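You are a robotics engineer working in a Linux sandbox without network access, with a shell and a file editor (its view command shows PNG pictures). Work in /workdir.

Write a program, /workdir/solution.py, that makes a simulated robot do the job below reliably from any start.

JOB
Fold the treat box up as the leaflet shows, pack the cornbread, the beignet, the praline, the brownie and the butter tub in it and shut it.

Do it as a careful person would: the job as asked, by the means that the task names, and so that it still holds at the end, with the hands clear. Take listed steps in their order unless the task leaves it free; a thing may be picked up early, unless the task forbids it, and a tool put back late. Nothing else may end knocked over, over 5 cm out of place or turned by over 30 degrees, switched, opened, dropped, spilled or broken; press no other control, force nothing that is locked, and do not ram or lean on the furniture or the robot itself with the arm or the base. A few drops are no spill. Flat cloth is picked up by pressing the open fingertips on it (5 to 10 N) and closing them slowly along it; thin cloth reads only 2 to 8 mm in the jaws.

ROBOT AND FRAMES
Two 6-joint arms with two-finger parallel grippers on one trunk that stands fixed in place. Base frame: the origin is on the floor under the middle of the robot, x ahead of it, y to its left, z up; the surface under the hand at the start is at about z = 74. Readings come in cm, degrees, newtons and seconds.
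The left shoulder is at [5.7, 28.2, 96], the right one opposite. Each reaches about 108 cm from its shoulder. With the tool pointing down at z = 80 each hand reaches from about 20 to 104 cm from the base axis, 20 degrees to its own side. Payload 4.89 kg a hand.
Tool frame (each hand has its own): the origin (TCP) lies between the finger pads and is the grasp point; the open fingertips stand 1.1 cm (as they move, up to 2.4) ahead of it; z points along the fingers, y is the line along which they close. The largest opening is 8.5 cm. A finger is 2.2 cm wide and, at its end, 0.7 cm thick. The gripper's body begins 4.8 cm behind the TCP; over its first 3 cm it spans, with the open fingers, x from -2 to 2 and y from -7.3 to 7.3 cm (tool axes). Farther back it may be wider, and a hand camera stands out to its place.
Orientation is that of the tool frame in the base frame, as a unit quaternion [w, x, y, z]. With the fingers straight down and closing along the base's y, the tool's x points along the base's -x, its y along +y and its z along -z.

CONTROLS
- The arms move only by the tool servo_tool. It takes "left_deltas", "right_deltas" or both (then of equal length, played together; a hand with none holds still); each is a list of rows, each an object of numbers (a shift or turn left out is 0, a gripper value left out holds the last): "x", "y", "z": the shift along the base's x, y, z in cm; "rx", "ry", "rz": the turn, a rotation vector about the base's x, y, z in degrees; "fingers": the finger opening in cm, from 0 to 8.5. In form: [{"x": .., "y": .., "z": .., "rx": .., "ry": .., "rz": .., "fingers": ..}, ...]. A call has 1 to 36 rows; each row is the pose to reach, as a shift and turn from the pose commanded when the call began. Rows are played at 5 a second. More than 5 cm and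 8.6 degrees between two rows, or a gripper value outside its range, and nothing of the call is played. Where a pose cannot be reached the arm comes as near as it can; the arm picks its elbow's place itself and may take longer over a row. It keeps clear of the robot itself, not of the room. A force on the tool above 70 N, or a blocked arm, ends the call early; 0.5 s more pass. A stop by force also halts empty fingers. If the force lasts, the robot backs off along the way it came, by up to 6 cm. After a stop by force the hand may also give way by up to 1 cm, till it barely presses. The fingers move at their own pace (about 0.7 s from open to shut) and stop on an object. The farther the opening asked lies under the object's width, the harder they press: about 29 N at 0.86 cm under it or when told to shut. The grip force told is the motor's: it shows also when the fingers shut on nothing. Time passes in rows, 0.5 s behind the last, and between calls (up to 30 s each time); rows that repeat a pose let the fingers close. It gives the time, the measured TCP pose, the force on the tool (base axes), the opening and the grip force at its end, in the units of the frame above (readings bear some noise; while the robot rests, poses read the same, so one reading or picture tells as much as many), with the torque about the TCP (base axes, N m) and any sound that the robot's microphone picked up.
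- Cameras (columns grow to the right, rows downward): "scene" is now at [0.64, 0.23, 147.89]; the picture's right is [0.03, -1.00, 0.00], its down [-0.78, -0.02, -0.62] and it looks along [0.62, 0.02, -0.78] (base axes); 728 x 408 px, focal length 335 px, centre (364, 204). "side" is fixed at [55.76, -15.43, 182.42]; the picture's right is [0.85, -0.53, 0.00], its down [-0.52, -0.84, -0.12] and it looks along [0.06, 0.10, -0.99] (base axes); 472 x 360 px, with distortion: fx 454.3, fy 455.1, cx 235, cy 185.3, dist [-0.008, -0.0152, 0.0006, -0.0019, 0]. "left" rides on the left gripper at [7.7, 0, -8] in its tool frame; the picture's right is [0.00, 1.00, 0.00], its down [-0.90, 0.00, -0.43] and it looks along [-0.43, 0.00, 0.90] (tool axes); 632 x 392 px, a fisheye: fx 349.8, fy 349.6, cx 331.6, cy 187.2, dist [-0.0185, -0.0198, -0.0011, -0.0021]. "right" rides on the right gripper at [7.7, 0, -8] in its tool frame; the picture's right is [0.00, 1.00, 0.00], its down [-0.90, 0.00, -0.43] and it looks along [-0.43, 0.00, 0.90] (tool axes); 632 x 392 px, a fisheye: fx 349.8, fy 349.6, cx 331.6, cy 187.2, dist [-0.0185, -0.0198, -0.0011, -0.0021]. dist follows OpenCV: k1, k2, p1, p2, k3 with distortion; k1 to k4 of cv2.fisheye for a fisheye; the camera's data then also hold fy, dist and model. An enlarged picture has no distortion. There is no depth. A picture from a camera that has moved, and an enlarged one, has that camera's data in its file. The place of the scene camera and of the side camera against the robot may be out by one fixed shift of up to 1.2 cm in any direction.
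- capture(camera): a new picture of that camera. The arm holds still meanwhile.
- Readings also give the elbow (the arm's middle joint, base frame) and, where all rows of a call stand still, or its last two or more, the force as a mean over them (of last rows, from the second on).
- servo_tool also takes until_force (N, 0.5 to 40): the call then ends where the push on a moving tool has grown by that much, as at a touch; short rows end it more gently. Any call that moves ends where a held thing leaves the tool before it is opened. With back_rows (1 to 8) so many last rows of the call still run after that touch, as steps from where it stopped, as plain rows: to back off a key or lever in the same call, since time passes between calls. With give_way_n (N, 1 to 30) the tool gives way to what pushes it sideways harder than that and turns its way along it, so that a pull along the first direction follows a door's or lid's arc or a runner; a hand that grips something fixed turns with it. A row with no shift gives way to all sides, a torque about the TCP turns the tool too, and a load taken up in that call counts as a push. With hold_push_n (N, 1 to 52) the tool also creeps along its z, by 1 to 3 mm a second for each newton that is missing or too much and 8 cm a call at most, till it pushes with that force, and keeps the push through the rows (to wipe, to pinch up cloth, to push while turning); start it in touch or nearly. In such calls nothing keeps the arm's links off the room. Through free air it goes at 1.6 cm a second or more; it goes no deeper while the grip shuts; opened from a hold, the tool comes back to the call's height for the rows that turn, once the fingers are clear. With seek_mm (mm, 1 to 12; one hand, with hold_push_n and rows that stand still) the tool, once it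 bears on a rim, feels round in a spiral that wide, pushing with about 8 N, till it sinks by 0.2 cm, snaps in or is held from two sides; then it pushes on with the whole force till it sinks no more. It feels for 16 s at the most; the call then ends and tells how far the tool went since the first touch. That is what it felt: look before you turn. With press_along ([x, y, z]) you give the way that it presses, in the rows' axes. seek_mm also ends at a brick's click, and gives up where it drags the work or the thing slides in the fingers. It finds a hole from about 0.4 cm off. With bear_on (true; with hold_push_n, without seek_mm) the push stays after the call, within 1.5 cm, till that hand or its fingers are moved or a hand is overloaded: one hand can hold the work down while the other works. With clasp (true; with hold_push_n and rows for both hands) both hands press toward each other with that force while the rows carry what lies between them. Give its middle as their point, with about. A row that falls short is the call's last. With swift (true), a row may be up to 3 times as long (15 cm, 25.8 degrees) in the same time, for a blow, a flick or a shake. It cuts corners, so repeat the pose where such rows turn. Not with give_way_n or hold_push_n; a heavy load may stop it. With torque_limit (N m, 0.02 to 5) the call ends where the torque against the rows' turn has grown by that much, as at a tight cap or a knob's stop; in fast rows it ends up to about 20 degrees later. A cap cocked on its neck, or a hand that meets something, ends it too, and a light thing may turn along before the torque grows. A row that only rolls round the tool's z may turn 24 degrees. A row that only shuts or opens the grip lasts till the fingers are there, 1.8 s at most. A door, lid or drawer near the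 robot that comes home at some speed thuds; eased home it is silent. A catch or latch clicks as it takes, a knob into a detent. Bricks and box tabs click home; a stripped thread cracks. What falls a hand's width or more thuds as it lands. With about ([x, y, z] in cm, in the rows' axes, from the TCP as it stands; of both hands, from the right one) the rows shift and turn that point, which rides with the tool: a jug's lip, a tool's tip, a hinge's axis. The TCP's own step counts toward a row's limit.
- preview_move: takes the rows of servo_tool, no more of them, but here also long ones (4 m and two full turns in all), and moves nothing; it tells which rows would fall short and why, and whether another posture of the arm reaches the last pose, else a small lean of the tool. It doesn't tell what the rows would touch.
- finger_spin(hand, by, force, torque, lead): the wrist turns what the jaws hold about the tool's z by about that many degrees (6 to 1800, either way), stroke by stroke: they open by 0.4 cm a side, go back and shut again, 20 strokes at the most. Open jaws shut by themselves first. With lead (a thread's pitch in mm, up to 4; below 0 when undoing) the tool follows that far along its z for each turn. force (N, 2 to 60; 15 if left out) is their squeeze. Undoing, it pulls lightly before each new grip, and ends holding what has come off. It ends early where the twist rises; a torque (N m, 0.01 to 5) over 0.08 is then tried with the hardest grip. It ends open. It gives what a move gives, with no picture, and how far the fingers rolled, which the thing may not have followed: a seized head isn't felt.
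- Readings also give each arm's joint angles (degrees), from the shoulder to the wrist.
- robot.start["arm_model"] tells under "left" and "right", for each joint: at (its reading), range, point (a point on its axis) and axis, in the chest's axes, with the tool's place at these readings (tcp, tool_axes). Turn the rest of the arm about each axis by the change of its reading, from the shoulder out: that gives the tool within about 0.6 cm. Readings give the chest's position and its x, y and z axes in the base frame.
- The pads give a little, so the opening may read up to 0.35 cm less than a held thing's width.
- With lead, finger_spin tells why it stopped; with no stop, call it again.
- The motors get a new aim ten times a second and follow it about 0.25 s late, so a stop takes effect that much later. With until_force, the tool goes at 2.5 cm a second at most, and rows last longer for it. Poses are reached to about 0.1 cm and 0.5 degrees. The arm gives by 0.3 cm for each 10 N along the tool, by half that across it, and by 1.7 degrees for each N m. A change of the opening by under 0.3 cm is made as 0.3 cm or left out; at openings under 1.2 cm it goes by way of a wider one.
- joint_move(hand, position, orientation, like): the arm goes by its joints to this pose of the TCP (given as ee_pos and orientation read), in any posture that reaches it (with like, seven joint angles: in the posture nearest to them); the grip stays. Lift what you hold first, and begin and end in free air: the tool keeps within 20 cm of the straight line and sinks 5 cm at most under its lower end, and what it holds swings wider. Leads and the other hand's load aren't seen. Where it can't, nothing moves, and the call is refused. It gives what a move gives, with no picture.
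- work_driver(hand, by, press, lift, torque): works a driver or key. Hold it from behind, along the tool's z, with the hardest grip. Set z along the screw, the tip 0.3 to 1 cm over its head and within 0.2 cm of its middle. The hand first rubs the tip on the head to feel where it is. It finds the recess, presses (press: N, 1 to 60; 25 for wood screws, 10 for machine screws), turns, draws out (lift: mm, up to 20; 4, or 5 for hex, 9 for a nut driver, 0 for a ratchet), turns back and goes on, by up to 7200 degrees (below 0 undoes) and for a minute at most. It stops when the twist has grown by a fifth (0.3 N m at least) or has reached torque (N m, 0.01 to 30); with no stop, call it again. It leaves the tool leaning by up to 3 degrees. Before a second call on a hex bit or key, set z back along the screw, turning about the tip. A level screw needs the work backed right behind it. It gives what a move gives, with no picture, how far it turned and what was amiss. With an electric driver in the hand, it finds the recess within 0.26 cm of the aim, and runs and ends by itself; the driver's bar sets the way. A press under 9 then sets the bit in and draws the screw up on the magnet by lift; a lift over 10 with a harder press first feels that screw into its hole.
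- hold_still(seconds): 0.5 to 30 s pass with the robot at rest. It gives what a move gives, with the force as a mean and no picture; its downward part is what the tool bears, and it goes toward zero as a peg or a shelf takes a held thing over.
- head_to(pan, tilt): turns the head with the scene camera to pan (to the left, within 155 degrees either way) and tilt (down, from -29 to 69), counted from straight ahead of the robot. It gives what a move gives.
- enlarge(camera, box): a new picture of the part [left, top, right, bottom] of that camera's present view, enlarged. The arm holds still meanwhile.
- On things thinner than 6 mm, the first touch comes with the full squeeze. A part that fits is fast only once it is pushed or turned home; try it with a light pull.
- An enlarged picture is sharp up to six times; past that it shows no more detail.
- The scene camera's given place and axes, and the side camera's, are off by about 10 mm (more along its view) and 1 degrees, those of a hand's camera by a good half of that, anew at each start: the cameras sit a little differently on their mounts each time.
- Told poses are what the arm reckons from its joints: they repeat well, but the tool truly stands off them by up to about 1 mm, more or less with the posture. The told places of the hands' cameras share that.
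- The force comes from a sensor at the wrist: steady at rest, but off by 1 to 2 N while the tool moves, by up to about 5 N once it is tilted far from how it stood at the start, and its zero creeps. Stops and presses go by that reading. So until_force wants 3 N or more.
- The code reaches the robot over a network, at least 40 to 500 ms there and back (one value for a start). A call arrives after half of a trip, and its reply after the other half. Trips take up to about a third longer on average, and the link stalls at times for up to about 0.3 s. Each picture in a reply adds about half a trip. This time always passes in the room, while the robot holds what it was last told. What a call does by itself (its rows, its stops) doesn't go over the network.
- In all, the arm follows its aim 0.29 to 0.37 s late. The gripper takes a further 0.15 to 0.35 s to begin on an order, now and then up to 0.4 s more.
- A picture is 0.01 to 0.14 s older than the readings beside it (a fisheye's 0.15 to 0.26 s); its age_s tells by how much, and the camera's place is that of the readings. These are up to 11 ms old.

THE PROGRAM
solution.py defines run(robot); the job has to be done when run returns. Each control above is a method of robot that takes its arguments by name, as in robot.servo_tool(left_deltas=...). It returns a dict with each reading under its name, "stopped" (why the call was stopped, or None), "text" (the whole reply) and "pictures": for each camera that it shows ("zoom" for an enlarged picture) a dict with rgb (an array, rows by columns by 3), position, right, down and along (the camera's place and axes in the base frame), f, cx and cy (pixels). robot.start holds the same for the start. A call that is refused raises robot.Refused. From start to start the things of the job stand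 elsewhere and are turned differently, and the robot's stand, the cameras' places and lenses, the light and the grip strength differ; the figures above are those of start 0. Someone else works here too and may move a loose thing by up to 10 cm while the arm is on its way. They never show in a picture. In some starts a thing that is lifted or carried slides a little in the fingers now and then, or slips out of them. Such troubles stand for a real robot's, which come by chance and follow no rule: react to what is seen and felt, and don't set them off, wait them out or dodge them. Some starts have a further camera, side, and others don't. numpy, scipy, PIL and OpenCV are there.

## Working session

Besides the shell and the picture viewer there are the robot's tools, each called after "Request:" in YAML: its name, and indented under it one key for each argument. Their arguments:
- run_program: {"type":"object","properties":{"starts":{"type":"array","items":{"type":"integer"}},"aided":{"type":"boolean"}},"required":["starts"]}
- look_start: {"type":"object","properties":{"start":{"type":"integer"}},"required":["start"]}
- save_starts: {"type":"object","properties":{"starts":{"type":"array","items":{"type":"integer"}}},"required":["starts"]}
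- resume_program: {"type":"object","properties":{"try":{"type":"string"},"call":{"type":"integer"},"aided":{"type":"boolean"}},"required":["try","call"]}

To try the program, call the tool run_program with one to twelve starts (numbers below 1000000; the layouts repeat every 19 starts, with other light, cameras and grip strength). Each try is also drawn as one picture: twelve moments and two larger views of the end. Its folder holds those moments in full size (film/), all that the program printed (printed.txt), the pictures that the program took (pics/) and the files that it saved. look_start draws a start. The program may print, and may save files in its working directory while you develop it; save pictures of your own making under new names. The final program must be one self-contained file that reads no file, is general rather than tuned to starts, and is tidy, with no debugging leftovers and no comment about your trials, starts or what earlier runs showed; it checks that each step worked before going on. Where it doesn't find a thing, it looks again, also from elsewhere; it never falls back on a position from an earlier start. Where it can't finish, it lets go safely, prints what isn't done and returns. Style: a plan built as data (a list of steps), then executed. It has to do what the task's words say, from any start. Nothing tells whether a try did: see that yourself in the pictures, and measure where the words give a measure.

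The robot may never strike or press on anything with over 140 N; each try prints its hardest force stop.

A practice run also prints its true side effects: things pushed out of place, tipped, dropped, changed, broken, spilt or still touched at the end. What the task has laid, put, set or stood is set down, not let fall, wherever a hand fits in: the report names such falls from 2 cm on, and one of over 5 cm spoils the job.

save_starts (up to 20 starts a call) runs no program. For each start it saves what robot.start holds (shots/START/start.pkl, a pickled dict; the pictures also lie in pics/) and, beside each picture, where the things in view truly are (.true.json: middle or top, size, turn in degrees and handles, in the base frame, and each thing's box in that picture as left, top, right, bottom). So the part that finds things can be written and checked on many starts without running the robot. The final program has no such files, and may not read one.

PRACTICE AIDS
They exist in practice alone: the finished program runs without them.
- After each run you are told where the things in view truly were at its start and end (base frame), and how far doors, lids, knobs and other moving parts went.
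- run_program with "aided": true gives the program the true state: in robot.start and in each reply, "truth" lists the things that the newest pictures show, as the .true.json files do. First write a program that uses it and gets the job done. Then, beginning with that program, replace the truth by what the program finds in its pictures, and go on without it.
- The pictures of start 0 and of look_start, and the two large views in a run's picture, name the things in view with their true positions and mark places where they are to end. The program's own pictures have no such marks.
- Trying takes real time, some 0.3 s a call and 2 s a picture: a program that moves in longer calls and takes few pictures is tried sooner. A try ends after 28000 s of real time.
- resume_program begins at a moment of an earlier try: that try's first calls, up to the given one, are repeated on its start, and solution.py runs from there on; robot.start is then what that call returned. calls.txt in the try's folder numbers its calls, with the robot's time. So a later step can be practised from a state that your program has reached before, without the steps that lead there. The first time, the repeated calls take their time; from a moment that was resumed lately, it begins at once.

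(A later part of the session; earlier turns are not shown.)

View /tmp/a.png

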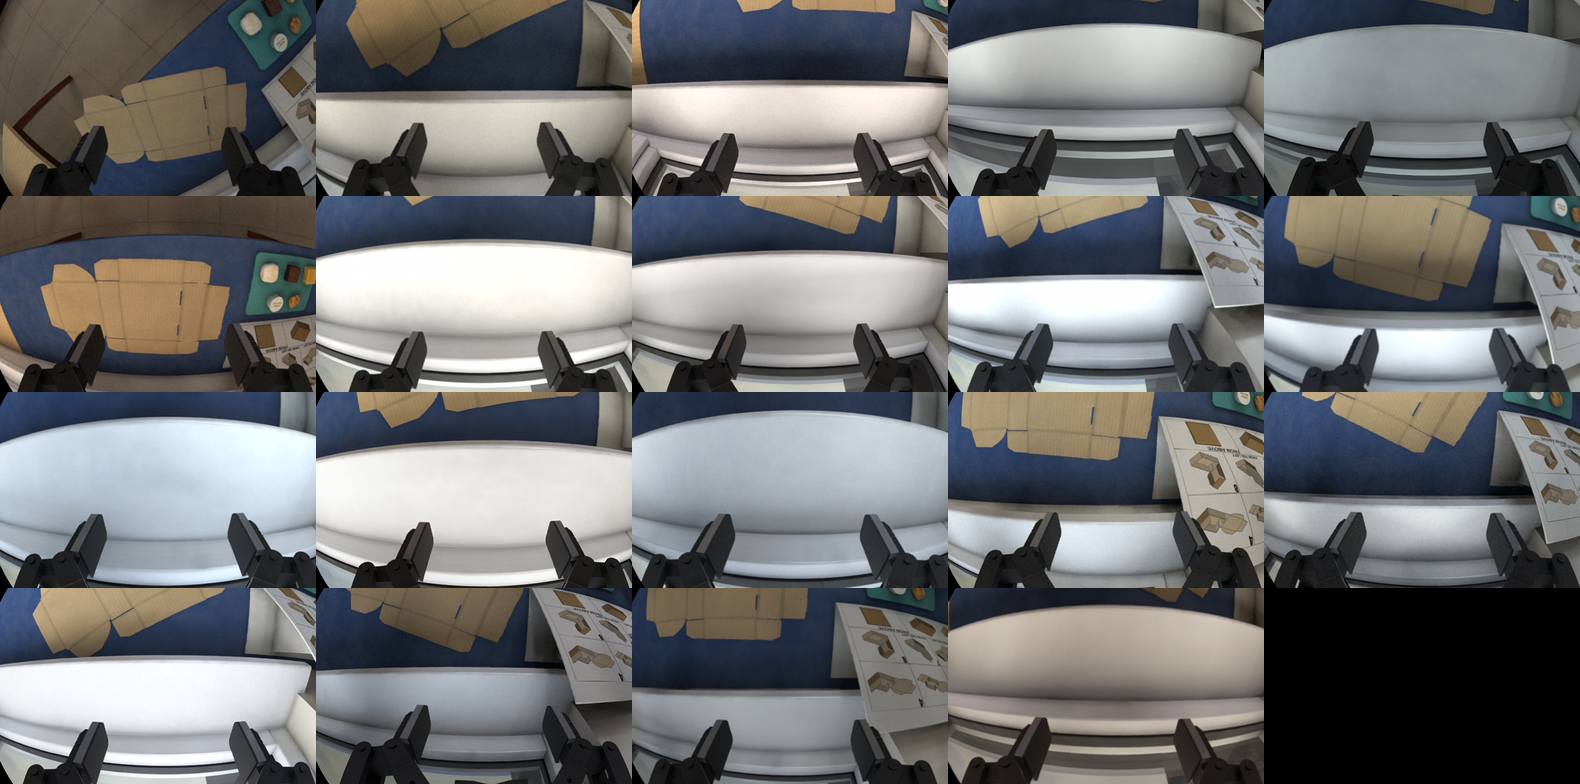

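```bash
cd /workdir; ls; ls dev; wc -l dev/*.py; cat dev/a_core.py
```

```text
dev
pics
runs
shots
solution.py
start0
a_core.py
b_skills.py
b_skills_v1.py
cam.py
dbg.py
e1.py
e2.py
e3.py
e4.py
e5.py
e6.py
e7.py
e8.py
e9.py
fake.py
feas.py
geo.py
kin.py
layouts.pkl
lib0.py
mk.sh
mont.py
ops0.py
probe.pkl
rect.py
t.py
top.py
  347 dev/a_core.py
  438 dev/b_skills.py
  438 dev/b_skills_v1.py
   17 dev/cam.py
   71 dev/dbg.py
   25 dev/e1.py
   17 dev/e2.py
   32 dev/e3.py
   22 dev/e4.py
    3 dev/e5.py
   21 dev/e6.py
   22 dev/e7.py
   18 dev/e8.py
   17 dev/e9.py
   36 dev/fake.py
   27 dev/feas.py
   17 dev/geo.py
   43 dev/kin.py
   92 dev/lib0.py
   13 dev/mont.py
   37 dev/ops0.py
   19 dev/rect.py
    5 dev/t.py
   19 dev/top.py
 1796 total
"""Folds the flat treat box as its leaflet shows, packs the five foods in it and shuts it.

Lengths are in cm and angles in degrees. The box frame has its origin on the table under the middle
of the box's base, y toward the front wall and x across, toward the side that is farther from the robot.
"""
import re
from collections import namedtuple
from itertools import product

import cv2
import numpy as np
from scipy.optimize import least_squares
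from scipy.spatial.distance import cdist
from scipy.spatial.transform import Rotation

HANDS = ("left", "right")
OTHER = {"left": "right", "right": "left"}
X, Y, Z = np.eye(3)
DOWN = np.diag([-1.0, 1.0, -1.0])
Pose = namedtuple("Pose", "p R w")


class Trouble(Exception):
    """A step did not work out."""


class NoWay(Trouble):
    """The arms cannot get there."""


# ---------------------------------------------------------------- geometry

def vec(*values):
    return np.array(values, float)


def unit(v):
    return np.asarray(v, float) / np.linalg.norm(v)


def sin(degrees):
    return np.sin(np.radians(degrees))


def cos(degrees):
    return np.cos(np.radians(degrees))


def wrap(degrees, period=360):
    return (degrees + period / 2) % period - period / 2


def heading(v):
    return np.degrees(np.arctan2(v[1], v[0]))


def turned(rotvec):
    return cv2.Rodrigues(np.radians(np.asarray(rotvec, float)))[0]


def rotvec_of(R):
    return np.degrees(Rotation.from_matrix(R).as_rotvec())


def tool(camera, toward=0.0, lean=0.0):
    """Fingers down with the hand camera at one heading, then the wrist leant toward another."""
    return turned(lean * vec(-sin(toward), cos(toward), 0)) @ turned((camera + 180) * Z) @ DOWN


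def tip_length(w):
    """How far the fingertips stand ahead of the TCP at opening w."""
    return np.sqrt(5.715 ** 2 - (w / 2 - 0.6) ** 2) - 3.26


class Frame:
    """A place and a heading on the table."""

    def __init__(self, origin, yaw):
        self.origin, self.yaw, self.R = vec(*origin), float(yaw), turned(yaw * Z)

    def out(self, points):
        return np.asarray(points, float) @ self.R.T + self.origin

    def into(self, points):
        return (np.asarray(points, float) - self.origin) @ self.R

    def tip(self, point, R, w=0.0, part=(0, 0, 0)):
        """The TCP pose that puts the fingertips, or a part of them in tool axes, at a point of this frame."""
        R = self.R @ R
        return Pose(self.out(point) - R @ (vec(*part) + tip_length(w) * Z), R, w)


def raised(pose, height):
    return Pose(pose.p + height * Z, pose.R, pose.w)


# ---------------------------------------------------------------- the box

CARD = 0.19
WALL = 5.42
Panel = namedtuple("Panel", "parent hinge out outline")


def both_halves(half):
    return half + [(-x, y) for x, y in reversed(half)]


def box_panels():
    """The panels of the flat blank, each with a point of its crease and the way it lies from there."""
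    panels = {
        "base": Panel(None, (0, 0), (1, 0), both_halves([(8.6, -7.46), (8.6, 7.46)])),
        "front wall": Panel("base", (0, 7.46), (0, 1), both_halves([(8.65, 7.46), (8.65, 12.87)])),
        "wall top": Panel("front wall", (0, 12.87), (0, 1), both_halves([(8.4, 12.87), (8.4, 13.35)])),
        "inner wall": Panel("wall top", (0, 13.35), (0, 1), both_halves(
            [(8.37, 13.35), (8.08, 18.57), (6.39, 18.57), (6.39, 18.77), (3.1, 18.77), (3.1, 18.57)])),
        "back wall": Panel("base", (0, -7.46), (0, -1), both_halves([(8.6, -12.87), (8.6, -7.46)])),
        "lid": Panel("back wall", (0, -12.87), (0, -1), both_halves([(8.28, -27.07), (8.28, -12.87)])),
        "flap": Panel("lid", (0, -27.07), (0, -1), both_halves([(6.65, -31.67), (7.78, -27.07)])),
    }
    side = [(8.6, -7.23), (14.03, -7.23), (14.03, 7.23), (8.6, 7.23)]
    ear = [(8.85, 7.23), (13.87, 7.23), (13.87, 11.26), (12.88, 13.2), (8.85, 13.2)]
    wing = [(8.28, -13.3), (9.25, -13.46), (10.23, -14.1), (11.15, -15.14), (12.07, -16.55), (13.08, -18.4),
            (13.08, -24.65), (8.28, -26.5)]
    for name, sx in (("far", 1), ("near", -1)):
        panels[f"{name} side"] = Panel("base", (8.6 * sx, 0), (sx, 0), [(x * sx, y) for x, y in side])
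        panels[f"{name} wing"] = Panel("lid", (8.28 * sx, -21.5), (sx, 0), [(x * sx, y) for x, y in wing])
        for end, sy in (("front", 1), ("back", -1)):
            panels[f"{name} {end} ear"] = Panel(f"{name} side", (8.6 * sx, 7.23 * sy), (0, sy),
                                                [(x * sx, y * sy) for x, y in ear])
    return panels


PANELS = box_panels()


def folded(name, points, angles):
    """Where points of a flat panel are in the box frame, with the creases at these angles."""
    points = np.asarray(points, float)
    while name != "base":
        panel = PANELS[name]
        hinge = vec(*panel.hinge, CARD / 2)
        points = (points - hinge) @ turned(np.cross(vec(*panel.out, 0), Z) * angles.get(name, 0)).T + hinge
        name = panel.parent
    return points


def along_outline(outline, spacing):
    corners = np.array(outline, float)
    return np.vstack([np.linspace(a, b, int(np.linalg.norm(b - a) / spacing) + 1, endpoint=False)
                      for a, b in zip(corners, np.roll(corners, -1, 0))])


def card_points(angles):
    """Points on the card that stands up from the table, for keeping clear of it."""
    points = [vec(0, 0, -50)[None]]
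    for name, panel in PANELS.items():
        rim = along_outline(panel.outline, 1.4)
        flat = np.vstack([rim, (rim[::2] + rim.mean(0)) / 2])
        spots = folded(name, np.c_[flat, np.full(len(flat), CARD / 2)], angles)
        points.append(spots[spots[:, 2] > 0.8])
    return np.vstack(points)


# ---------------------------------------------------------------- the arms

JOINT_LIMITS = vec((-165, -90, 12, -60, 15, -168), (165, 107, 156, 268, 165, 168))
LINKS = ((0, 1, 8, 5.5), (1, 2, 3, 5.8), (2, 3, 12, 4.2), (3, 4, 4, 4.2), (4, 5, 4, 4.2), (5, 6, 4, 4.0))
FINGER_BALLS = 6


def arm_joints(hand, pose):
    """The joint angles and the points between the links at a pose, or None where it is out of reach."""
    mirror = vec(1, -1 if hand == "left" else 1, 1)
    shoulder = vec(6, -42, 96)
    along, across = mirror * pose.R[:, 2], mirror * pose.R[:, 0]
    wrist = mirror * pose.p - 24.21 * along
    away = np.hypot(*(wrist - shoulder)[:2])
    if away <= 14:
        return None
    q1 = np.radians(heading(wrist - shoulder)) - np.arcsin(13.4 / away)
    ahead, aside = vec(np.cos(q1), np.sin(q1), 0), vec(-np.sin(q1), np.cos(q1), 0)
    roll = np.arcsin(np.clip(-along @ aside, -0.999, 0.999))
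    up = -(along + np.sin(roll) * aside)
    pitch = np.arctan2(up @ ahead, up[2])
    link = np.cos(pitch) * ahead - np.sin(pitch) * Z
    bend = wrist - 10 * link
    far, high = (bend - shoulder) @ ahead, (bend - shoulder)[2]
    fold = (far ** 2 + high ** 2 - 42.5 ** 2 - 39.2 ** 2) / (2 * 42.5 * 39.2)
    if abs(fold) > 1:
        return None
    q3 = np.arccos(fold)
    q2 = np.arctan2(far, high) - np.arctan2(39.2 * np.sin(q3), 42.5 + 39.2 * fold)
    q6 = np.arctan2(link @ np.cross(along, across), -link @ across)
    elbow = shoulder + 0.7 * aside + 42.5 * (np.sin(q2) * ahead + np.cos(q2) * Z)
    points = np.array([shoulder + 13.8 * aside, elbow + 13.1 * aside, elbow, bend - 12.7 * aside, bend, wrist,
                       wrist + 13 * along])
    return np.degrees([q1, q2, q3, q2 + q3 - pitch, roll + np.pi / 2, q6]), points * mirror


def arm_balls(hand, pose):
    """Balls (x, y, z, radius) that cover an arm, its fingers first, or None where it cannot take the pose."""
    found = arm_joints(hand, pose)
    if found is None or (found[0] < JOINT_LIMITS[0]).any() or (found[0] > JOINT_LIMITS[1]).any():
        return None
    half, tip = pose.w / 2, tip_length(pose.w)
    balls = [(0, s * (half + 0.45), tip - h, 1.1) for h in (1.1, 2.4, 3.7) for s in (1, -1)]
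    balls += [(0, s * (half + 1.4), tip - 5.6, 1.9) for s in (1, -1)]
    balls += [(0, s * (4.5 + 0.2 * half), -6.4, 1.9) for s in (1, -1)]
    balls += [(0, 0, -7.6, 3.0), (-3.4, 0, -10.5, 2.7), (5, 0, -10.8, 2.0), (8.2, 0, -10.3, 2.6)]
    balls = np.array(balls, float)
    balls[:, :3] = balls[:, :3] @ pose.R.T + pose.p
    links = [np.c_[np.linspace(found[1][a], found[1][b], n), np.full(n, radius)] for a, b, n, radius in LINKS]
    return np.vstack([balls] + links)


def gap(a, b):
    return (cdist(a[:, :3], b[:, :3]) - a[:, 3:] - b[:, 3]).min()


def between(hand, a, b, step, turn):
    """Poses from a to b in even rows; the hand spins the way that its last joint allows."""
    def tilt_and_spin(pose):
        axis = np.cross(Z, -pose.R[:, 2])
        tilt = axis * np.degrees(np.arccos(np.clip(-pose.R[2, 2], -1, 1))) / max(np.linalg.norm(axis), 1e-9)
        spin = heading(-(turned(-tilt) @ pose.R)[:, 0])
        found = arm_joints(hand, pose)
        if found is not None:
            joints = (found[0][0] - found[0][5]) * (-1 if hand == "left" else 1)
            spin = joints + wrap(spin - joints)
        return tilt + spin * Z

    first, last = tilt_and_spin(a), tilt_and_spin(b)
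    count = max(1, int(np.ceil(max(np.linalg.norm(b.p - a.p) / step, np.linalg.norm(last - first) / turn) - 1e-6)))

    def at(f):
        now = first + f * (last - first)
        return Pose(a.p + f * (b.p - a.p), turned(now * (1, 1, 0)) @ turned(now * Z) @ DOWN, a.w + f * (b.w - a.w))
    return at, count


def rows_through(paths, step=4.5, turn=7.8):
    """Rows that lead each hand through its poses, the hands keeping pace with each other."""
    rows = {hand: [] for hand in paths}
    for i in range(1, max(map(len, paths.values()))):
        legs = {hand: between(hand, path[min(i - 1, len(path) - 1)], path[min(i, len(path) - 1)], step, turn)
                for hand, path in paths.items()}
        count = max(n for _, n in legs.values())
        for hand, (at, _) in legs.items():
            rows[hand] += [at(k / count) for k in range(1, count + 1)]
    return rows


def nearest_on(poses, point):
    """The pose on the line through these poses that is nearest to a point."""
    found = []
    for a, b in zip(poses, poses[1:]):
        leg = b.p - a.p
        found.append(b._replace(p=a.p + leg * np.clip((point - a.p) @ leg / max(leg @ leg, 1e-9), 0, 1)))
    return min(found, key=lambda pose: np.linalg.norm(pose.p - point))


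class Room:
    """The fixed things. The table's frame has x inward from its front edge and y = 0 at the leaflet's middle."""

    def __init__(self, table):
        self.table = table

    def clearance(self, balls):
        """How far an arm is from the room and from the robot's own stand and shoulder."""
        if balls is None:
            return -20.0
        depth, along, height = self.table.into(balls[:, :3]).T
        radius = balls[:, 3]

        def outside(*beyond):
            beyond = np.array(beyond)
            return np.linalg.norm(np.maximum(beyond, 0), axis=0) + np.minimum(beyond.max(0), 0) - radius

        slope = ((22.4 - depth) * 26.5 + height * 16.6) / np.hypot(26.5, 16.6)
        gaps = [outside(39.0 - depth, height - 14.4), outside(45 - depth, -22 - along), outside(53 - depth),
                outside(slope, height - 26.7, np.abs(along) - 21.2),
                outside(depth - 21, np.abs(along + 7) - 12.5, height - 3.4)[FINGER_BALLS:],
                outside(height)[FINGER_BALLS:], outside(balls[:, 0] - 15, balls[:, 2] - 82)]
        return min(min(g.min() for g in gaps), gap(balls[:FINGER_BALLS + 8], balls[FINGER_BALLS + 8:FINGER_BALLS + 11]) - 3.5)


class Arms:
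    """Moves the two arms and keeps track of what they were told."""

    def __init__(self, robot):
        self.robot, self.reply = robot, robot.start
        self.told = {hand: self.pose(hand) for hand in HANDS}
        self.carrying = False

    def pose(self, hand):
        w, x, y, z = self.reply[hand + "_orientation"]
        return Pose(vec(*self.reply[hand + "_ee_pos"]), Rotation.from_quat([x, y, z, w]).as_matrix(),
                    float(np.clip(self.reply[hand + "_grip_width"], 0, 8.5)))

    def force(self, hand):
        return vec(*self.reply.get(hand + "_mean force", self.reply[hand + "_wrist_force"]))

    def fingertip(self, hand, part=(0, 0, 0)):
        pose = self.pose(hand)
        return pose.p + pose.R @ (vec(*part) + tip_length(pose.w) * Z)

    def take_as_told(self, hand):
        """After pressing, the pose that was told is not known exactly; in free air it is where the hand is."""
        self.told[hand] = self.pose(hand)._replace(w=self.told[hand].w)

    def play(self, rows, **asked):
        """Plays rows of poses and tells whether a touch that was asked for ended them."""
        for first in range(0, max(map(len, rows.values())), 36):
            options = dict(asked)
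            chunk = {hand: poses[first:first + 36] for hand, poses in rows.items()}
            for hand, poses in chunk.items():
                told = self.told[hand]
                options[hand + "_deltas"] = [
                    dict(zip(("x", "y", "z", "rx", "ry", "rz", "fingers"),
                             map(float, np.r_[pose.p - told.p, rotvec_of(pose.R @ told.R.T), np.clip(pose.w, 0, 8.5)])))
                    for pose in poses]
            self.reply = self.robot.servo_tool(**options)
            text, stopped = self.reply["text"], self.reply["stopped"]
            fell_short = "out of reach" in text
            touched = bool(stopped) and "as much as was asked" in text
            for hand, poses in chunk.items():
                if touched:
                    self.told[hand] = nearest_on([self.told[hand]] + poses, self.pose(hand).p)
                elif stopped or fell_short or "hold_push_n" in options:
                    self.told[hand] = self.pose(hand)._replace(w=poses[-1].w)
                else:
                    self.told[hand] = poses[-1]
            if touched:
                return True
            if stopped and "left the tool" in stopped and not self.carrying:
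                row = int(re.search(r"row (\d+)", stopped).group(1))
                return self.play({hand: poses[min(first + row, len(poses)) - 1:] for hand, poses in rows.items()}, **asked)
            if stopped or fell_short:
                raise Trouble(f"a move ended early ({stopped or 'out of reach'})")
        return False

    def move(self, hand, poses, step=4.5, turn=7.8, dwell=0, **options):
        rows = rows_through({hand: [self.told[hand]] + list(poses)}, step, turn)[hand]
        return self.play({hand: rows + rows[-1:] * dwell}, **options)

    def wait(self, seconds):
        self.reply = self.robot.hold_still(seconds=seconds)
```

```bash
cd /workdir; cat dev/b_skills.py
```

```text
# ---------------------------------------------------------------- choosing and reaching poses

Stance = namedtuple("Stance", "room hand work hold")
ENOUGH = 2.0
FINGERS_APART = 2.4


def holds(frame, spots, height=CARD):
    """Ways to press two fingertips side by side on the card at one of these spots."""
    return [frame.tip((*spot, height + 1.1 * sin(lean)), tool(toward + flip, toward, lean), FINGERS_APART)
            for spot, toward, (lean, flip) in product(spots, range(0, 360, 30), ((12, 0), (25, 0), (25, 180), (38, 180)))]


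class Job:
    """The robot at work, with what it knows of the room and of the box."""

    def __init__(self, robot):
        self.arms = Arms(robot)
        self.room = self.box = None
        self.angles = {}
        self.holding = {}

    def card_gap(self, balls, angles, first=0):
        card = self.box.out(card_points(angles))
        return (cdist(balls[first:FINGER_BALLS + 8, :3], card) - balls[first:FINGER_BALLS + 8, 3:]).min()

    def best_stance(self, works, hold_poses, shapes, hands=HANDS):
        """The working hand, its path and the holding hand's pose that leave the most room."""
        card = self.box.out(np.vstack([card_points(angles) for angles in shapes]))
        best, best_score = Stance(-np.inf, None, None, None), -np.inf
        for hand in hands:
            holders = []
            kept = self.holding.get(OTHER[hand])
            if kept and not any(np.linalg.norm(kept.p - pose.p) < 0.5 for pose in hold_poses):
                kept = None
            for pose in [kept] * bool(kept) + hold_poses:
                balls = arm_balls(OTHER[hand], pose)
                room = min(self.room.clearance(balls), self.room.clearance(arm_balls(OTHER[hand], raised(pose, 8))))
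                if room > -3:
                    hand_balls = balls[:FINGER_BALLS + 8]
                    room = min(room, (cdist(hand_balls[:, :3], card) - hand_balls[:, 3:]).min() + 1.2)
                    holders.append((min(room, ENOUGH), 0.0 if pose is kept else 0.5, pose, balls))
            holders.sort(key=lambda holder: holder[1] - holder[0])
            for work, poses, handicap in works:
                balls = [arm_balls(hand, pose) for pose in poses]
                room = min(map(self.room.clearance, balls))
                if room < -10 or np.abs(np.diff([arm_joints(hand, pose)[0][5] for pose in poses])).max() > 120:
                    continue
                balls = np.vstack(balls)
                for hold_room, change, pose, hold_balls in holders:
                    if min(room, hold_room) - handicap - change > best_score:
                        least = min(room, hold_room, gap(balls, hold_balls))
                        if least - handicap - change > best_score:
                            best, best_score = Stance(least, hand, work, pose), least - handicap - change
        return best

    def route_room(self, rows, fixed, card):
        """The least room along rows of poses, the other hand staying where it is fixed."""
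        least = np.inf
        for i in range(len(next(iter(rows.values())))):
            balls = {hand: arm_balls(hand, rows[hand][i]) for hand in rows}
            least = min(least, *map(self.room.clearance, balls.values()))
            if least < -10:
                break
            for hand_balls in balls.values():
                near = hand_balls[:FINGER_BALLS + 8]
                least = min(least, (cdist(near[:, :3], card) - near[:, 3:]).min())
            both = {**fixed, **balls}
            if all(b is not None for b in both.values()):
                least = min(least, gap(both["left"], both["right"]))
        return least

    def parked(self, hand):
        side = 1 if hand == "left" else -1
        return Frame((0, 0, 0), 0).tip((40, 30 * side, 112), DOWN, self.arms.told[hand].w)

    def travel(self, **goals):
        """Takes one or both hands to poses in free air by a way that is clear."""
        starts = self.arms.told
        card = self.box.out(card_points(self.angles)) if self.box else vec(0, 0, 0)[None]
        fixed = {hand: arm_balls(hand, starts[hand]) for hand in HANDS if hand not in goals}

        def ways(hand):
            a, b = starts[hand], goals[hand]
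            outward = vec(0, 12 if hand == "left" else -12, 0)
            for lift, shift in ((0, 0), (6, 0), (6, 1), (14, 0), (14, 1), (24, 0), (24, 1.7)):
                top = max(a.p[2], b.p[2]) + lift
                ends = [Pose(vec(*p.p[:2], top) + shift * outward, p.R, p.w) for p in (a, b)]
                yield [a, *ends, b] if lift else [a, b, b, b]
            yield [a, raised(a, 6), self.parked(hand), raised(b, 6), b]

        def schedules(paths):
            yield paths
            if len(paths) == 2:
                for first in HANDS:
                    early, late = paths[first], paths[OTHER[first]]
                    yield {first: early[:-1] + early[-2:-1] * (len(late) - 2) + early[-1:],
                           OTHER[first]: late[:1] * (len(early) - 2) + late}

        needed = min(1.0, *(self.route_room({hand: [poses[hand]] for hand in goals}, fixed, card) - 0.3
                            for poses in (starts, goals)))
        choices = [dict(zip(goals, paths)) for paths in product(*map(ways, goals))]
        routes = sorted((rows_through(paths) for choice in choices for paths in schedules(choice)),
                        key=lambda rows: len(next(iter(rows.values()))))
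        for rows in routes:
            if self.route_room(rows, fixed, card) >= max(needed, -1.5):
                self.arms.play(rows)
                return
        raise NoWay("no clear way for the arms")

    def take_stance(self, stance, first):
        """Brings the working hand over its first pose and presses the card down with the other."""
        if stance.room < 0:
            raise Trouble("no room for both hands")
        holder = OTHER[stance.hand]
        if self.holding.get(holder) is stance.hold:
            try:
                return self.travel(**{stance.hand: first})
            except NoWay:
                pass
        self.let_go()
        self.travel(**{stance.hand: first, holder: raised(stance.hold, 7)})
        self.arms.move(holder, [raised(stance.hold, 2), raised(stance.hold, 0.8)], dwell=1)
        if not self.arms.move(holder, [raised(stance.hold, -0.6)], step=0.3, until_force=4):
            raise Trouble("the holding hand found nothing to press on")
        self.arms.move(holder, [self.arms.told[holder]], dwell=3, hold_push_n=20, press_along=[0, 0, -1], bear_on=True)
        self.holding[holder] = stance.hold

    def let_go(self):
        """Lifts the holding hand off the card."""
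        while self.holding:
            hand, _ = self.holding.popitem()
            pose = self.arms.told[hand]
            self.arms.move(hand, [raised(pose, 2), raised(pose, 7.5)], dwell=1)
            self.arms.take_as_told(hand)

    # ------------------------------------------------------------ folding

    def edge_pushes(self, name, offsets, lasts=(5, -8)):
        """Ways to set shut fingers against the free edge of a flat panel, as functions of (outward, height).

        The fingers lean in over the card, so that their leading edge is the lowest; they straighten up as they go.
        """
        panel = PANELS[name]
        out = vec(*panel.out, 0)
        inward = heading(-out)
        for offset, flip, lean, last in product(offsets, (0, 180), (13,), lasts):
            foot = vec(*panel.hinge, 0) + offset * np.cross(Z, out)

            def at(outward, height, done=0.0, foot=foot, flip=flip, lean=lean, last=last):
                R = tool(inward + flip, inward, lean + (last - lean) * done)
                return self.box.tip(foot + outward * out + height * Z, R, 0.0, (-1.1 if flip else 1.1, 0, 0))
            yield at, 0.3 * (last < 0)

    def feel_table(self, hand, at, length):
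        """Lowers the fingers outside a panel's edge; returns the height at which they just graze the table."""
        arms = self.arms
        arms.move(hand, [at(length + 0.7, 2), at(length + 0.7, 0.6)], dwell=2)
        idle = arms.force(hand)
        if not arms.move(hand, [at(length + 0.7, -0.5)], step=0.12, until_force=3):
            return -0.3, idle
        return (arms.told[hand].p - at(0, 0).p)[2] + 0.03 * ((arms.force(hand) - idle)[2] - 0.8), idle

    def bear_on_edge(self, hand, at, length, height, idle):
        """Creeps up to a panel's edge till the fingers bear on it with about 7 N; returns how far out they are then."""
        outward = unit(at(1, 0).p - at(0, 0).p)
        edge = length
        self.arms.move(hand, [at(length + 0.6, height), at(edge, height)], step=0.3, dwell=2)
        while edge > length - 1.2:
            push = self.arms.force(hand) - idle

            if push @ outward > 6:
                return edge
            edge -= np.clip((7.5 - push @ outward) * 0.045, 0.08, 0.3)
            self.arms.move(hand, [at(edge, height)], dwell=2)
        return None

    def lift_by_edge(self, hand, at, length, path, least=1.3):
        """Lifts a flat panel by friction on its edge: first a little, so that it stays ajar, then along the path.

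        The path holds (outward, height) of the edge, counted from where it lay.
        """
        arms = self.arms
        for _ in range(4):
            height, idle = self.feel_table(hand, at, length)
            edge = self.bear_on_edge(hand, at, length, height, idle)
            if edge is not None:
                rises = vec(0.07, 0.17, 0.35, 0.55, 0.78, 1, 1) * 1.15 * np.sqrt(length)
                pry = [at(edge - length + np.sqrt(length ** 2 - rise ** 2), height + rise) for rise in rises]
                arms.move(hand, pry + [at(length + 0.6, up) for up in (0.8 * rises[-1], 0.9, height + 0.2)])
                edge = self.bear_on_edge(hand, at, length, height + 0.2, idle)
            if edge is not None:
                arms.move(hand, [at(edge + outward, up - 0.4) for outward, up in path], dwell=2)
                log(self, "lifted")
                if np.linalg.norm(arms.force(hand) - idle) > least:
                    return idle
            arms.move(hand, [raised(arms.told[hand], 1), at(length + 0.7, 4)])
        raise Trouble("the card's edge slips off the fingers")

    def crease(self, name, length, final, offsets, spots):
        """Lifts a flat panel and pushes it over well past upright, since it springs back."""
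        radius = 0.76 * length

        def over(at, angles):
            return [at(radius * cos(a) + 0.09 * sin(a), 0.1 + radius * sin(a) - 0.09 * cos(a), min(1, (a - 55) / 70))
                    for a in angles]

        works = [(at, [at(length + 0.8, 8), at(length + 0.8, 0), *over(at, (90, final))], handicap)
                 for at, handicap in self.edge_pushes(name, offsets)]
        shapes = [{**self.angles, name: a} for a in (100, 125, final)]
        stance = self.best_stance(works, holds(self.box, spots), shapes)
        hand, at = stance.hand, stance.work
        self.take_stance(stance, at(length + 0.8, 8))
        idle = self.lift_by_edge(hand, at, length, [(length * (cos(a) - 1), length * sin(a))
                                                    for a in (10, 16, 23, 31, 39, 47, 55)])
        self.arms.move(hand, over(at, [*np.arange(72, final - 18, 12), *np.linspace(final - 14, final, 5)]), dwell=2)
        self.arms.wait(5)
        log(self, name)
        self.arms.move(hand, over(at, np.linspace(final, 0.58 * final, 3)[1:]) + [at(length * cos(0.56 * final) + 0.7, length + 2.5, 0.6)])
        self.angles[name] = 0.57 * final

    def fold_side(self, side):
        sx = 1 if side == "far" else -1
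        self.crease(f"{side} side", WALL, 162, (-4.5, 4.5, 0), [(-2 * sx, y) for y in (-4, 4)])
        self.angles.update({f"{side} front ear": -15, f"{side} back ear": -15})

    def fold_ear(self, side, end):
        """Takes an ear loosely between the fingers, holds it nearly flat against its side and sets the side upright."""
        sx, sy = (1 if side == "far" else -1), (1 if end == "front" else -1)
        foot = vec(8.6 * sx, 7.23 * sy, 0)

        def fork(flip, lean):
            def at(angle, up=0.0, w=0.7):
                ear = vec(-sx * sin(angle), sy * cos(angle), 0)
                return self.box.tip(foot + 4.7 * ear + (3.2 + up) * Z,
                                    turned(lean * np.cross(Z, ear)) @ tool(heading(ear) + flip), w)
            return at

        def nudge(at):
            R = at(88).R if end == "front" else None
            R = self.box.R.T @ at(88).R
            return [self.box.tip((sx * x, 5.5 * sy, z), R, 0.7) for x, z in ((11.3, 7.5), (11.3, 4.2), (9.62, 4.2), (10.6, 4.4), (10.6, 9))]

        forks = [(fork(flip, lean), abs(lean) / 40) for flip, lean in product((0, 180), (0, -12, 12))]
        works = [(at, [at(-10, 6, 5), at(-10, 0, 5), at(50), at(100), at(160), at(88), nudge(at)[1]], handicap) for at, handicap in forks]
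        spots = [(0, -2 * sy), (0, -4 * sy), (-3 * sx, -2 * sy), (-4 * sx, 0), (0, -11)][:5 if end == "front" else 4]
        stance = self.best_stance(works, holds(self.box, spots), [self.angles])
        hand, at = stance.hand, stance.work
        self.take_stance(stance, at(-10, 6, 5))
        self.arms.move(hand, [at(-10, 2, 5), at(-10, 0, 5), at(-10)], dwell=4)
        self.arms.move(hand, [at(a) for a in np.linspace(-2.5, 160, 22)], dwell=2)
        self.arms.wait(6)
        log(self, "held")
        self.arms.move(hand, [at(a) for a in np.linspace(152.5, 90, 9)] + [at(90, 2), at(90, 4.5)], dwell=1)
        log(self, "let")
        self.arms.move(hand, nudge(at)[:2], dwell=1)
        self.arms.move(hand, nudge(at)[2:3], step=0.5, dwell=2)
        log(self, "nudged")
        self.arms.move(hand, nudge(at)[3:])
        self.angles[f"{side} {end} ear"] = 88

    def curl_point(self, wall, curl, along):
        """(y, z) of the point of the inner wall's outer face that lies so far from its crease."""
        top = min(0.78 * curl, 90)
        angles = {"front wall": wall, "wall top": top, "inner wall": curl - top}
        return folded("inner wall", (0, 13.35 + along, 0), angles)[1:]

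    def raise_front(self):
        """Lifts the front strip by its end and pushes it up, so that it stays standing."""
        shapes = [(48, 62), (62, 60), (75, 58)]

        def along(at):
            return [at(*self.curl_point(wall, curl, 4.1) - (13.35, 0), (wall - 40) / 40) for wall, curl in shapes]

        works = [(at, [at(6, 8), at(6, 0), *along(at)], handicap) for at, handicap in self.edge_pushes("inner wall", (0,))]
        stance = self.best_stance(works, holds(self.box, [(0, -4), (0, -3), (0, -2)]), [self.angles])
        hand, at = stance.hand, stance.work
        self.take_stance(stance, at(6, 8))
        self.lift_by_edge(hand, at, 5.22, [self.curl_point(wall, curl, 5.22) - (18.57, 0.2) for wall, curl in
                                           ((0, 12), (2, 17), (5, 23), (10, 30), (15, 39), (21, 47), (28, 54), (36, 60))])
        self.arms.move(hand, along(at), step=1, dwell=5)
        log(self, "up")
        self.arms.move(hand, [at(2.5, 8.5, 0.8), at(4, 13, 0.8)])
        self.angles.update({"front wall": 48, "wall top": 14, "inner wall": 12})

    def tuck_front(self):
        """Rolls the inner wall over the ears with one finger and pinches it home against the front wall.

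        The other hand presses both back ears down meanwhile, which keeps the sides upright.
        """
        push = [(18, 7, 4.6), (13.5, 7.6, 4.6), (10, 8.4, 4.6), (7, 8.6, 4.6), (5.2, 7.8, 4.6), (4.3, 6.6, 4.5), (4, 5.6, 4.3)]
        pinch = [(4, 4.8, 3.9), (4.1, 3.3, 3.6), (4.5, 2.2, 3.15), (5.0, 1.6, 2.6), (5.5, 1.6, 2.1), (6.0, 1.7, 1.6), (6.5, 1.85, 1.1), (7.22, 2.0, 0)]

        def jaws(camera, aside):
            def at(y, z, w):
                return self.box.tip((0, y + w / 2, z), tool(camera, 0, aside), w)
            return at

        works = [(at, [at(18, 14, 4.6)] + [at(*p) for p in push[::3] + pinch[-1:]], abs(aside) / 40)
                 for camera, aside in product((0, 180), (0, -10, 10)) for at in [jaws(camera, aside)]]
        stance = self.best_stance(works, holds(self.box, [(0, -4), (0, -3), (0, -2)]), [self.angles])
        hand, at = stance.hand, stance.work
        self.take_stance(stance, at(18, 14, 4.6))
        log(self, "held")
        self.arms.move(hand, [at(*p) for p in push[:4]], step=1.5)
        log(self, "pushed")
        self.arms.move(hand, [at(*p) for p in push[4:] + pinch[:2]], step=0.4)
        for p in pinch[2:]:
            self.arms.move(hand, [at(*p)], step=0.4, dwell=2)
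            log(self, p, self.arms.pose(hand).w)
            if self.arms.force(hand)[2] > 15: break
        self.arms.move(hand, [self.arms.told[hand]], dwell=5)
        log(self, "pinched", self.arms.pose(hand).w)
        self.arms.move(hand, [at(5.9, 2, 2.6)], dwell=4)
        self.arms.move(hand, [at(5.9, 9, 2.6)], step=2)
        self.angles.update({"front wall": 90, "wall top": 90, "inner wall": 90})

    def shift_box(self, goal):
        """Takes the box by its front wall and slides it to another place."""
        self.let_go()
        start = self.box

        def grip(frame, camera, z=2.6, w=0.0):
            return frame.tip((0, 7.22, z), tool(camera), w)

        hand, camera = "left", 0
        self.travel(**{hand: grip(start, camera, 9, 2.6), OTHER[hand]: self.parked(OTHER[hand])})
        self.arms.move(hand, [grip(start, camera, 2.6, 2.6), grip(start, camera)], step=2, dwell=4)
        self.arms.move(hand, [grip(goal, camera)], step=1.5, turn=4, dwell=1)
        self.box = goal
        self.arms.move(hand, [grip(goal, camera, 2.6, 2.6)], dwell=4)
        self.arms.move(hand, [grip(goal, camera, 9, 2.6)], step=2)

    def fold_wing(self, side):
        sx = 1 if side == "far" else -1
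        self.crease(f"{side} wing", 4.8, 170, (0, -2, 2), [(-2 * sx, y) for y in (-17, -20, -23)])

    def fold_flap(self):
        self.crease("flap", 4.6, 108, (0, -4, 4), [(0, y) for y in (-15, -17, -19)])

    def wall_holds(self):
        return [self.box.tip((0, 8.0, 5.45), tool(90 + flip, 90, lean), FINGERS_APART) for flip, lean in product((0, 180), (25,))]

    def lift_lid(self):
        """Takes the lid by its upright flap and bends it up, so that it stays off the table."""
        shapes = [(0, 0, 64), (1, 8, 65), (3, 16, 66), (7, 23, 67), (14, 28, 68), (26, 31, 68)]

        def jaws(camera):
            def at(wall, lid, flap, w=0.0, along=1.8):
                point = folded("flap", (0, -27.07 - along, CARD / 2), {"back wall": wall, "lid": lid, "flap": flap})
                return self.box.tip(point, tool(camera, 90, wall + lid + flap - 90), w)
            return at

        works = [(at, [at(*shapes[0], 3.5, 9)] + [at(*shape) for shape in shapes[::2] + shapes[-1:]], 0)
                 for at in map(jaws, (0, 180))]
        stance = self.best_stance(works, self.wall_holds(), [{}])
        hand, at = stance.hand, stance.work
        self.take_stance(stance, at(*shapes[0], 3.5, 9))
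        self.arms.move(hand, [at(*shapes[0], 3.5), at(*shapes[0])], step=2, dwell=5)
        log(self, "gripped", self.arms.pose(hand).w)
        self.arms.move(hand, [at(*shape) for shape in shapes[1:]], step=1.5, dwell=10)
        log(self, "up")
        self.arms.move(hand, [at(12, 17, 64), at(12, 17, 64, 3.5)], step=2, dwell=4)
        self.arms.move(hand, [at(12, 17, 64, 3.5, 9)], step=2)
        self.angles.update({"back wall": 12, "lid": 17})

    def lid_pushes(self):
        """Ways to set shut fingers behind the lid, as functions of its angles and of how far from its end they touch."""
        for camera, lean in product((-90, 0, 180), (30, 20)):
            def at(wall, lid, inside=3.0, off=0.0, camera=camera, lean=lean):
                corner = folded("lid", (0, -27.07, 0), {"back wall": wall, "lid": lid})
                slope = max(wall + lid, 90 - lean)
                point = corner + inside * vec(0, cos(slope), -sin(slope)) - off * vec(0, sin(slope), cos(slope))
                return self.box.tip(point, tool(camera, -90, lean), 0.0, tool(camera).T @ Y * (1.1, 0.7, 0))
            yield at, (30 - lean) / 30

    def raise_lid(self):
        """Pushes the lid on from behind till the back wall stands."""
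        path = [(8, 12, 4.5, 1.5), (15, 17, 4.5), (28, 18, 4), (42, 19, 3.5), (58, 20, 3), (74, 21, 3), (90, 27, 3), (90, 38, 3), (90, 48, 3)]
        works = [(at, [raised(at(*path[0]), 10)] + [at(*p) for p in path[::2]], handicap) for at, handicap in self.lid_pushes()]
        stance = self.best_stance(works, self.wall_holds(), [{}])
        hand, at = stance.hand, stance.work
        self.take_stance(stance, at(8, 12, -8, 4))
        self.arms.move(hand, [at(*path[0])], step=2)
        self.arms.move(hand, [at(*p) for p in path[1:]], step=1.5, dwell=1)
        log(self, "up")
        self.arms.wait(5)
        self.arms.move(hand, [at(88, 32), at(65, 28), at(45, 22), at(35, 18, 3, 1), at(35, 18, -6, 2)], step=2)
        look(self, (0, -10, 6), 14); log(self, "rest")
        self.angles.update({"back wall": 45, "lid": 28})

    def shut_lid(self):
        """One open hand pushes the lid over and backs the box; the other bends the flap in and presses the lid home."""
        def spread(camera):
            def at(wall, lid, back=0.0):
                point = folded("lid", (0, -12.87 - 7.7, 0), {"back wall": wall, "lid": lid}) - back * Y
                return self.box.tip(point, tool(camera, -90, 38), 8.5, tool(camera).T @ Y * 4.25)
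            return at

        def on_flap(lid, flap, off=0.0):
            point = folded("flap", (0, -27.07 - 2.9, -off), {"back wall": 90, "lid": lid, "flap": flap})
            return self.box.tip(point, tool(90, 90, 15), 0.0, (-1.1, 0, 0))

        def on_lid(lid, off=0.0):
            point = folded("lid", (0, -12.87 - 11.5, -off), {"back wall": 90, "lid": lid})
            return self.box.tip(point, tool(90, 90, 15), 0.0, (1.1 if lid > 75 else 0, 0, 0))

        shapes = [(35, 22, 5), (45, 26), (60, 28), (75, 30), (90, 33), (90, 42), (90, 50)]
        works = [(at, [raised(at(*shapes[0]), 12)] + [at(*shape) for shape in shapes[::2]], 0) for at in map(spread, (0, 180))]
        stance = self.best_stance(works, self.wall_holds(), [{}])
        hand, at = stance.hand, stance.work
        helper = OTHER[hand]
        self.take_stance(stance, raised(at(35, 22, 7), 12))
        self.arms.move(hand, [at(*shape) for shape in shapes], step=2, dwell=1)
        log(self, "up")
        self.holding.clear()
        self.arms.move(helper, [raised(self.arms.told[helper], 1.5), on_flap(70, 40, 3)], step=1.5, dwell=2)
        self.arms.take_as_told(helper)
        self.arms.move(hand, [at(90, 58, -0.3)], step=0.6, dwell=1)
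        log(self, "backed"); look(self, (0, 0, 6), 12)
        self.arms.move(helper, [on_flap(58, 60, 2), on_flap(58, 62)], step=1.5)
        for shape in [(62, 66), (63, 78), (64, 90), (66, 102), (71, 105), (76, 105)]:
            self.arms.move(helper, [on_flap(*shape)], step=0.4, dwell=1)
            log(self, shape)
        look(self, (0, 0, 6), 12)
        self.arms.move(helper, [on_flap(76, 105, 1.5), raised(on_flap(76, 105, 2), 5), on_lid(74, 2)], step=1.5, dwell=1)
        log(self, "let")
        for lid in (76, 83, 90.5):
            self.arms.move(helper, [on_lid(lid)], step=0.5, dwell=1)
            log(self, lid)
        self.arms.wait(4)
        self.arms.move(helper, [on_lid(90, 2), on_lid(90, 12)])
        log(self, "off")
        self.arms.move(hand, [at(90, 58, 2), raised(at(90, 58, 4), 10)])
        log(self, "off")
        self.arms.wait(10)
```

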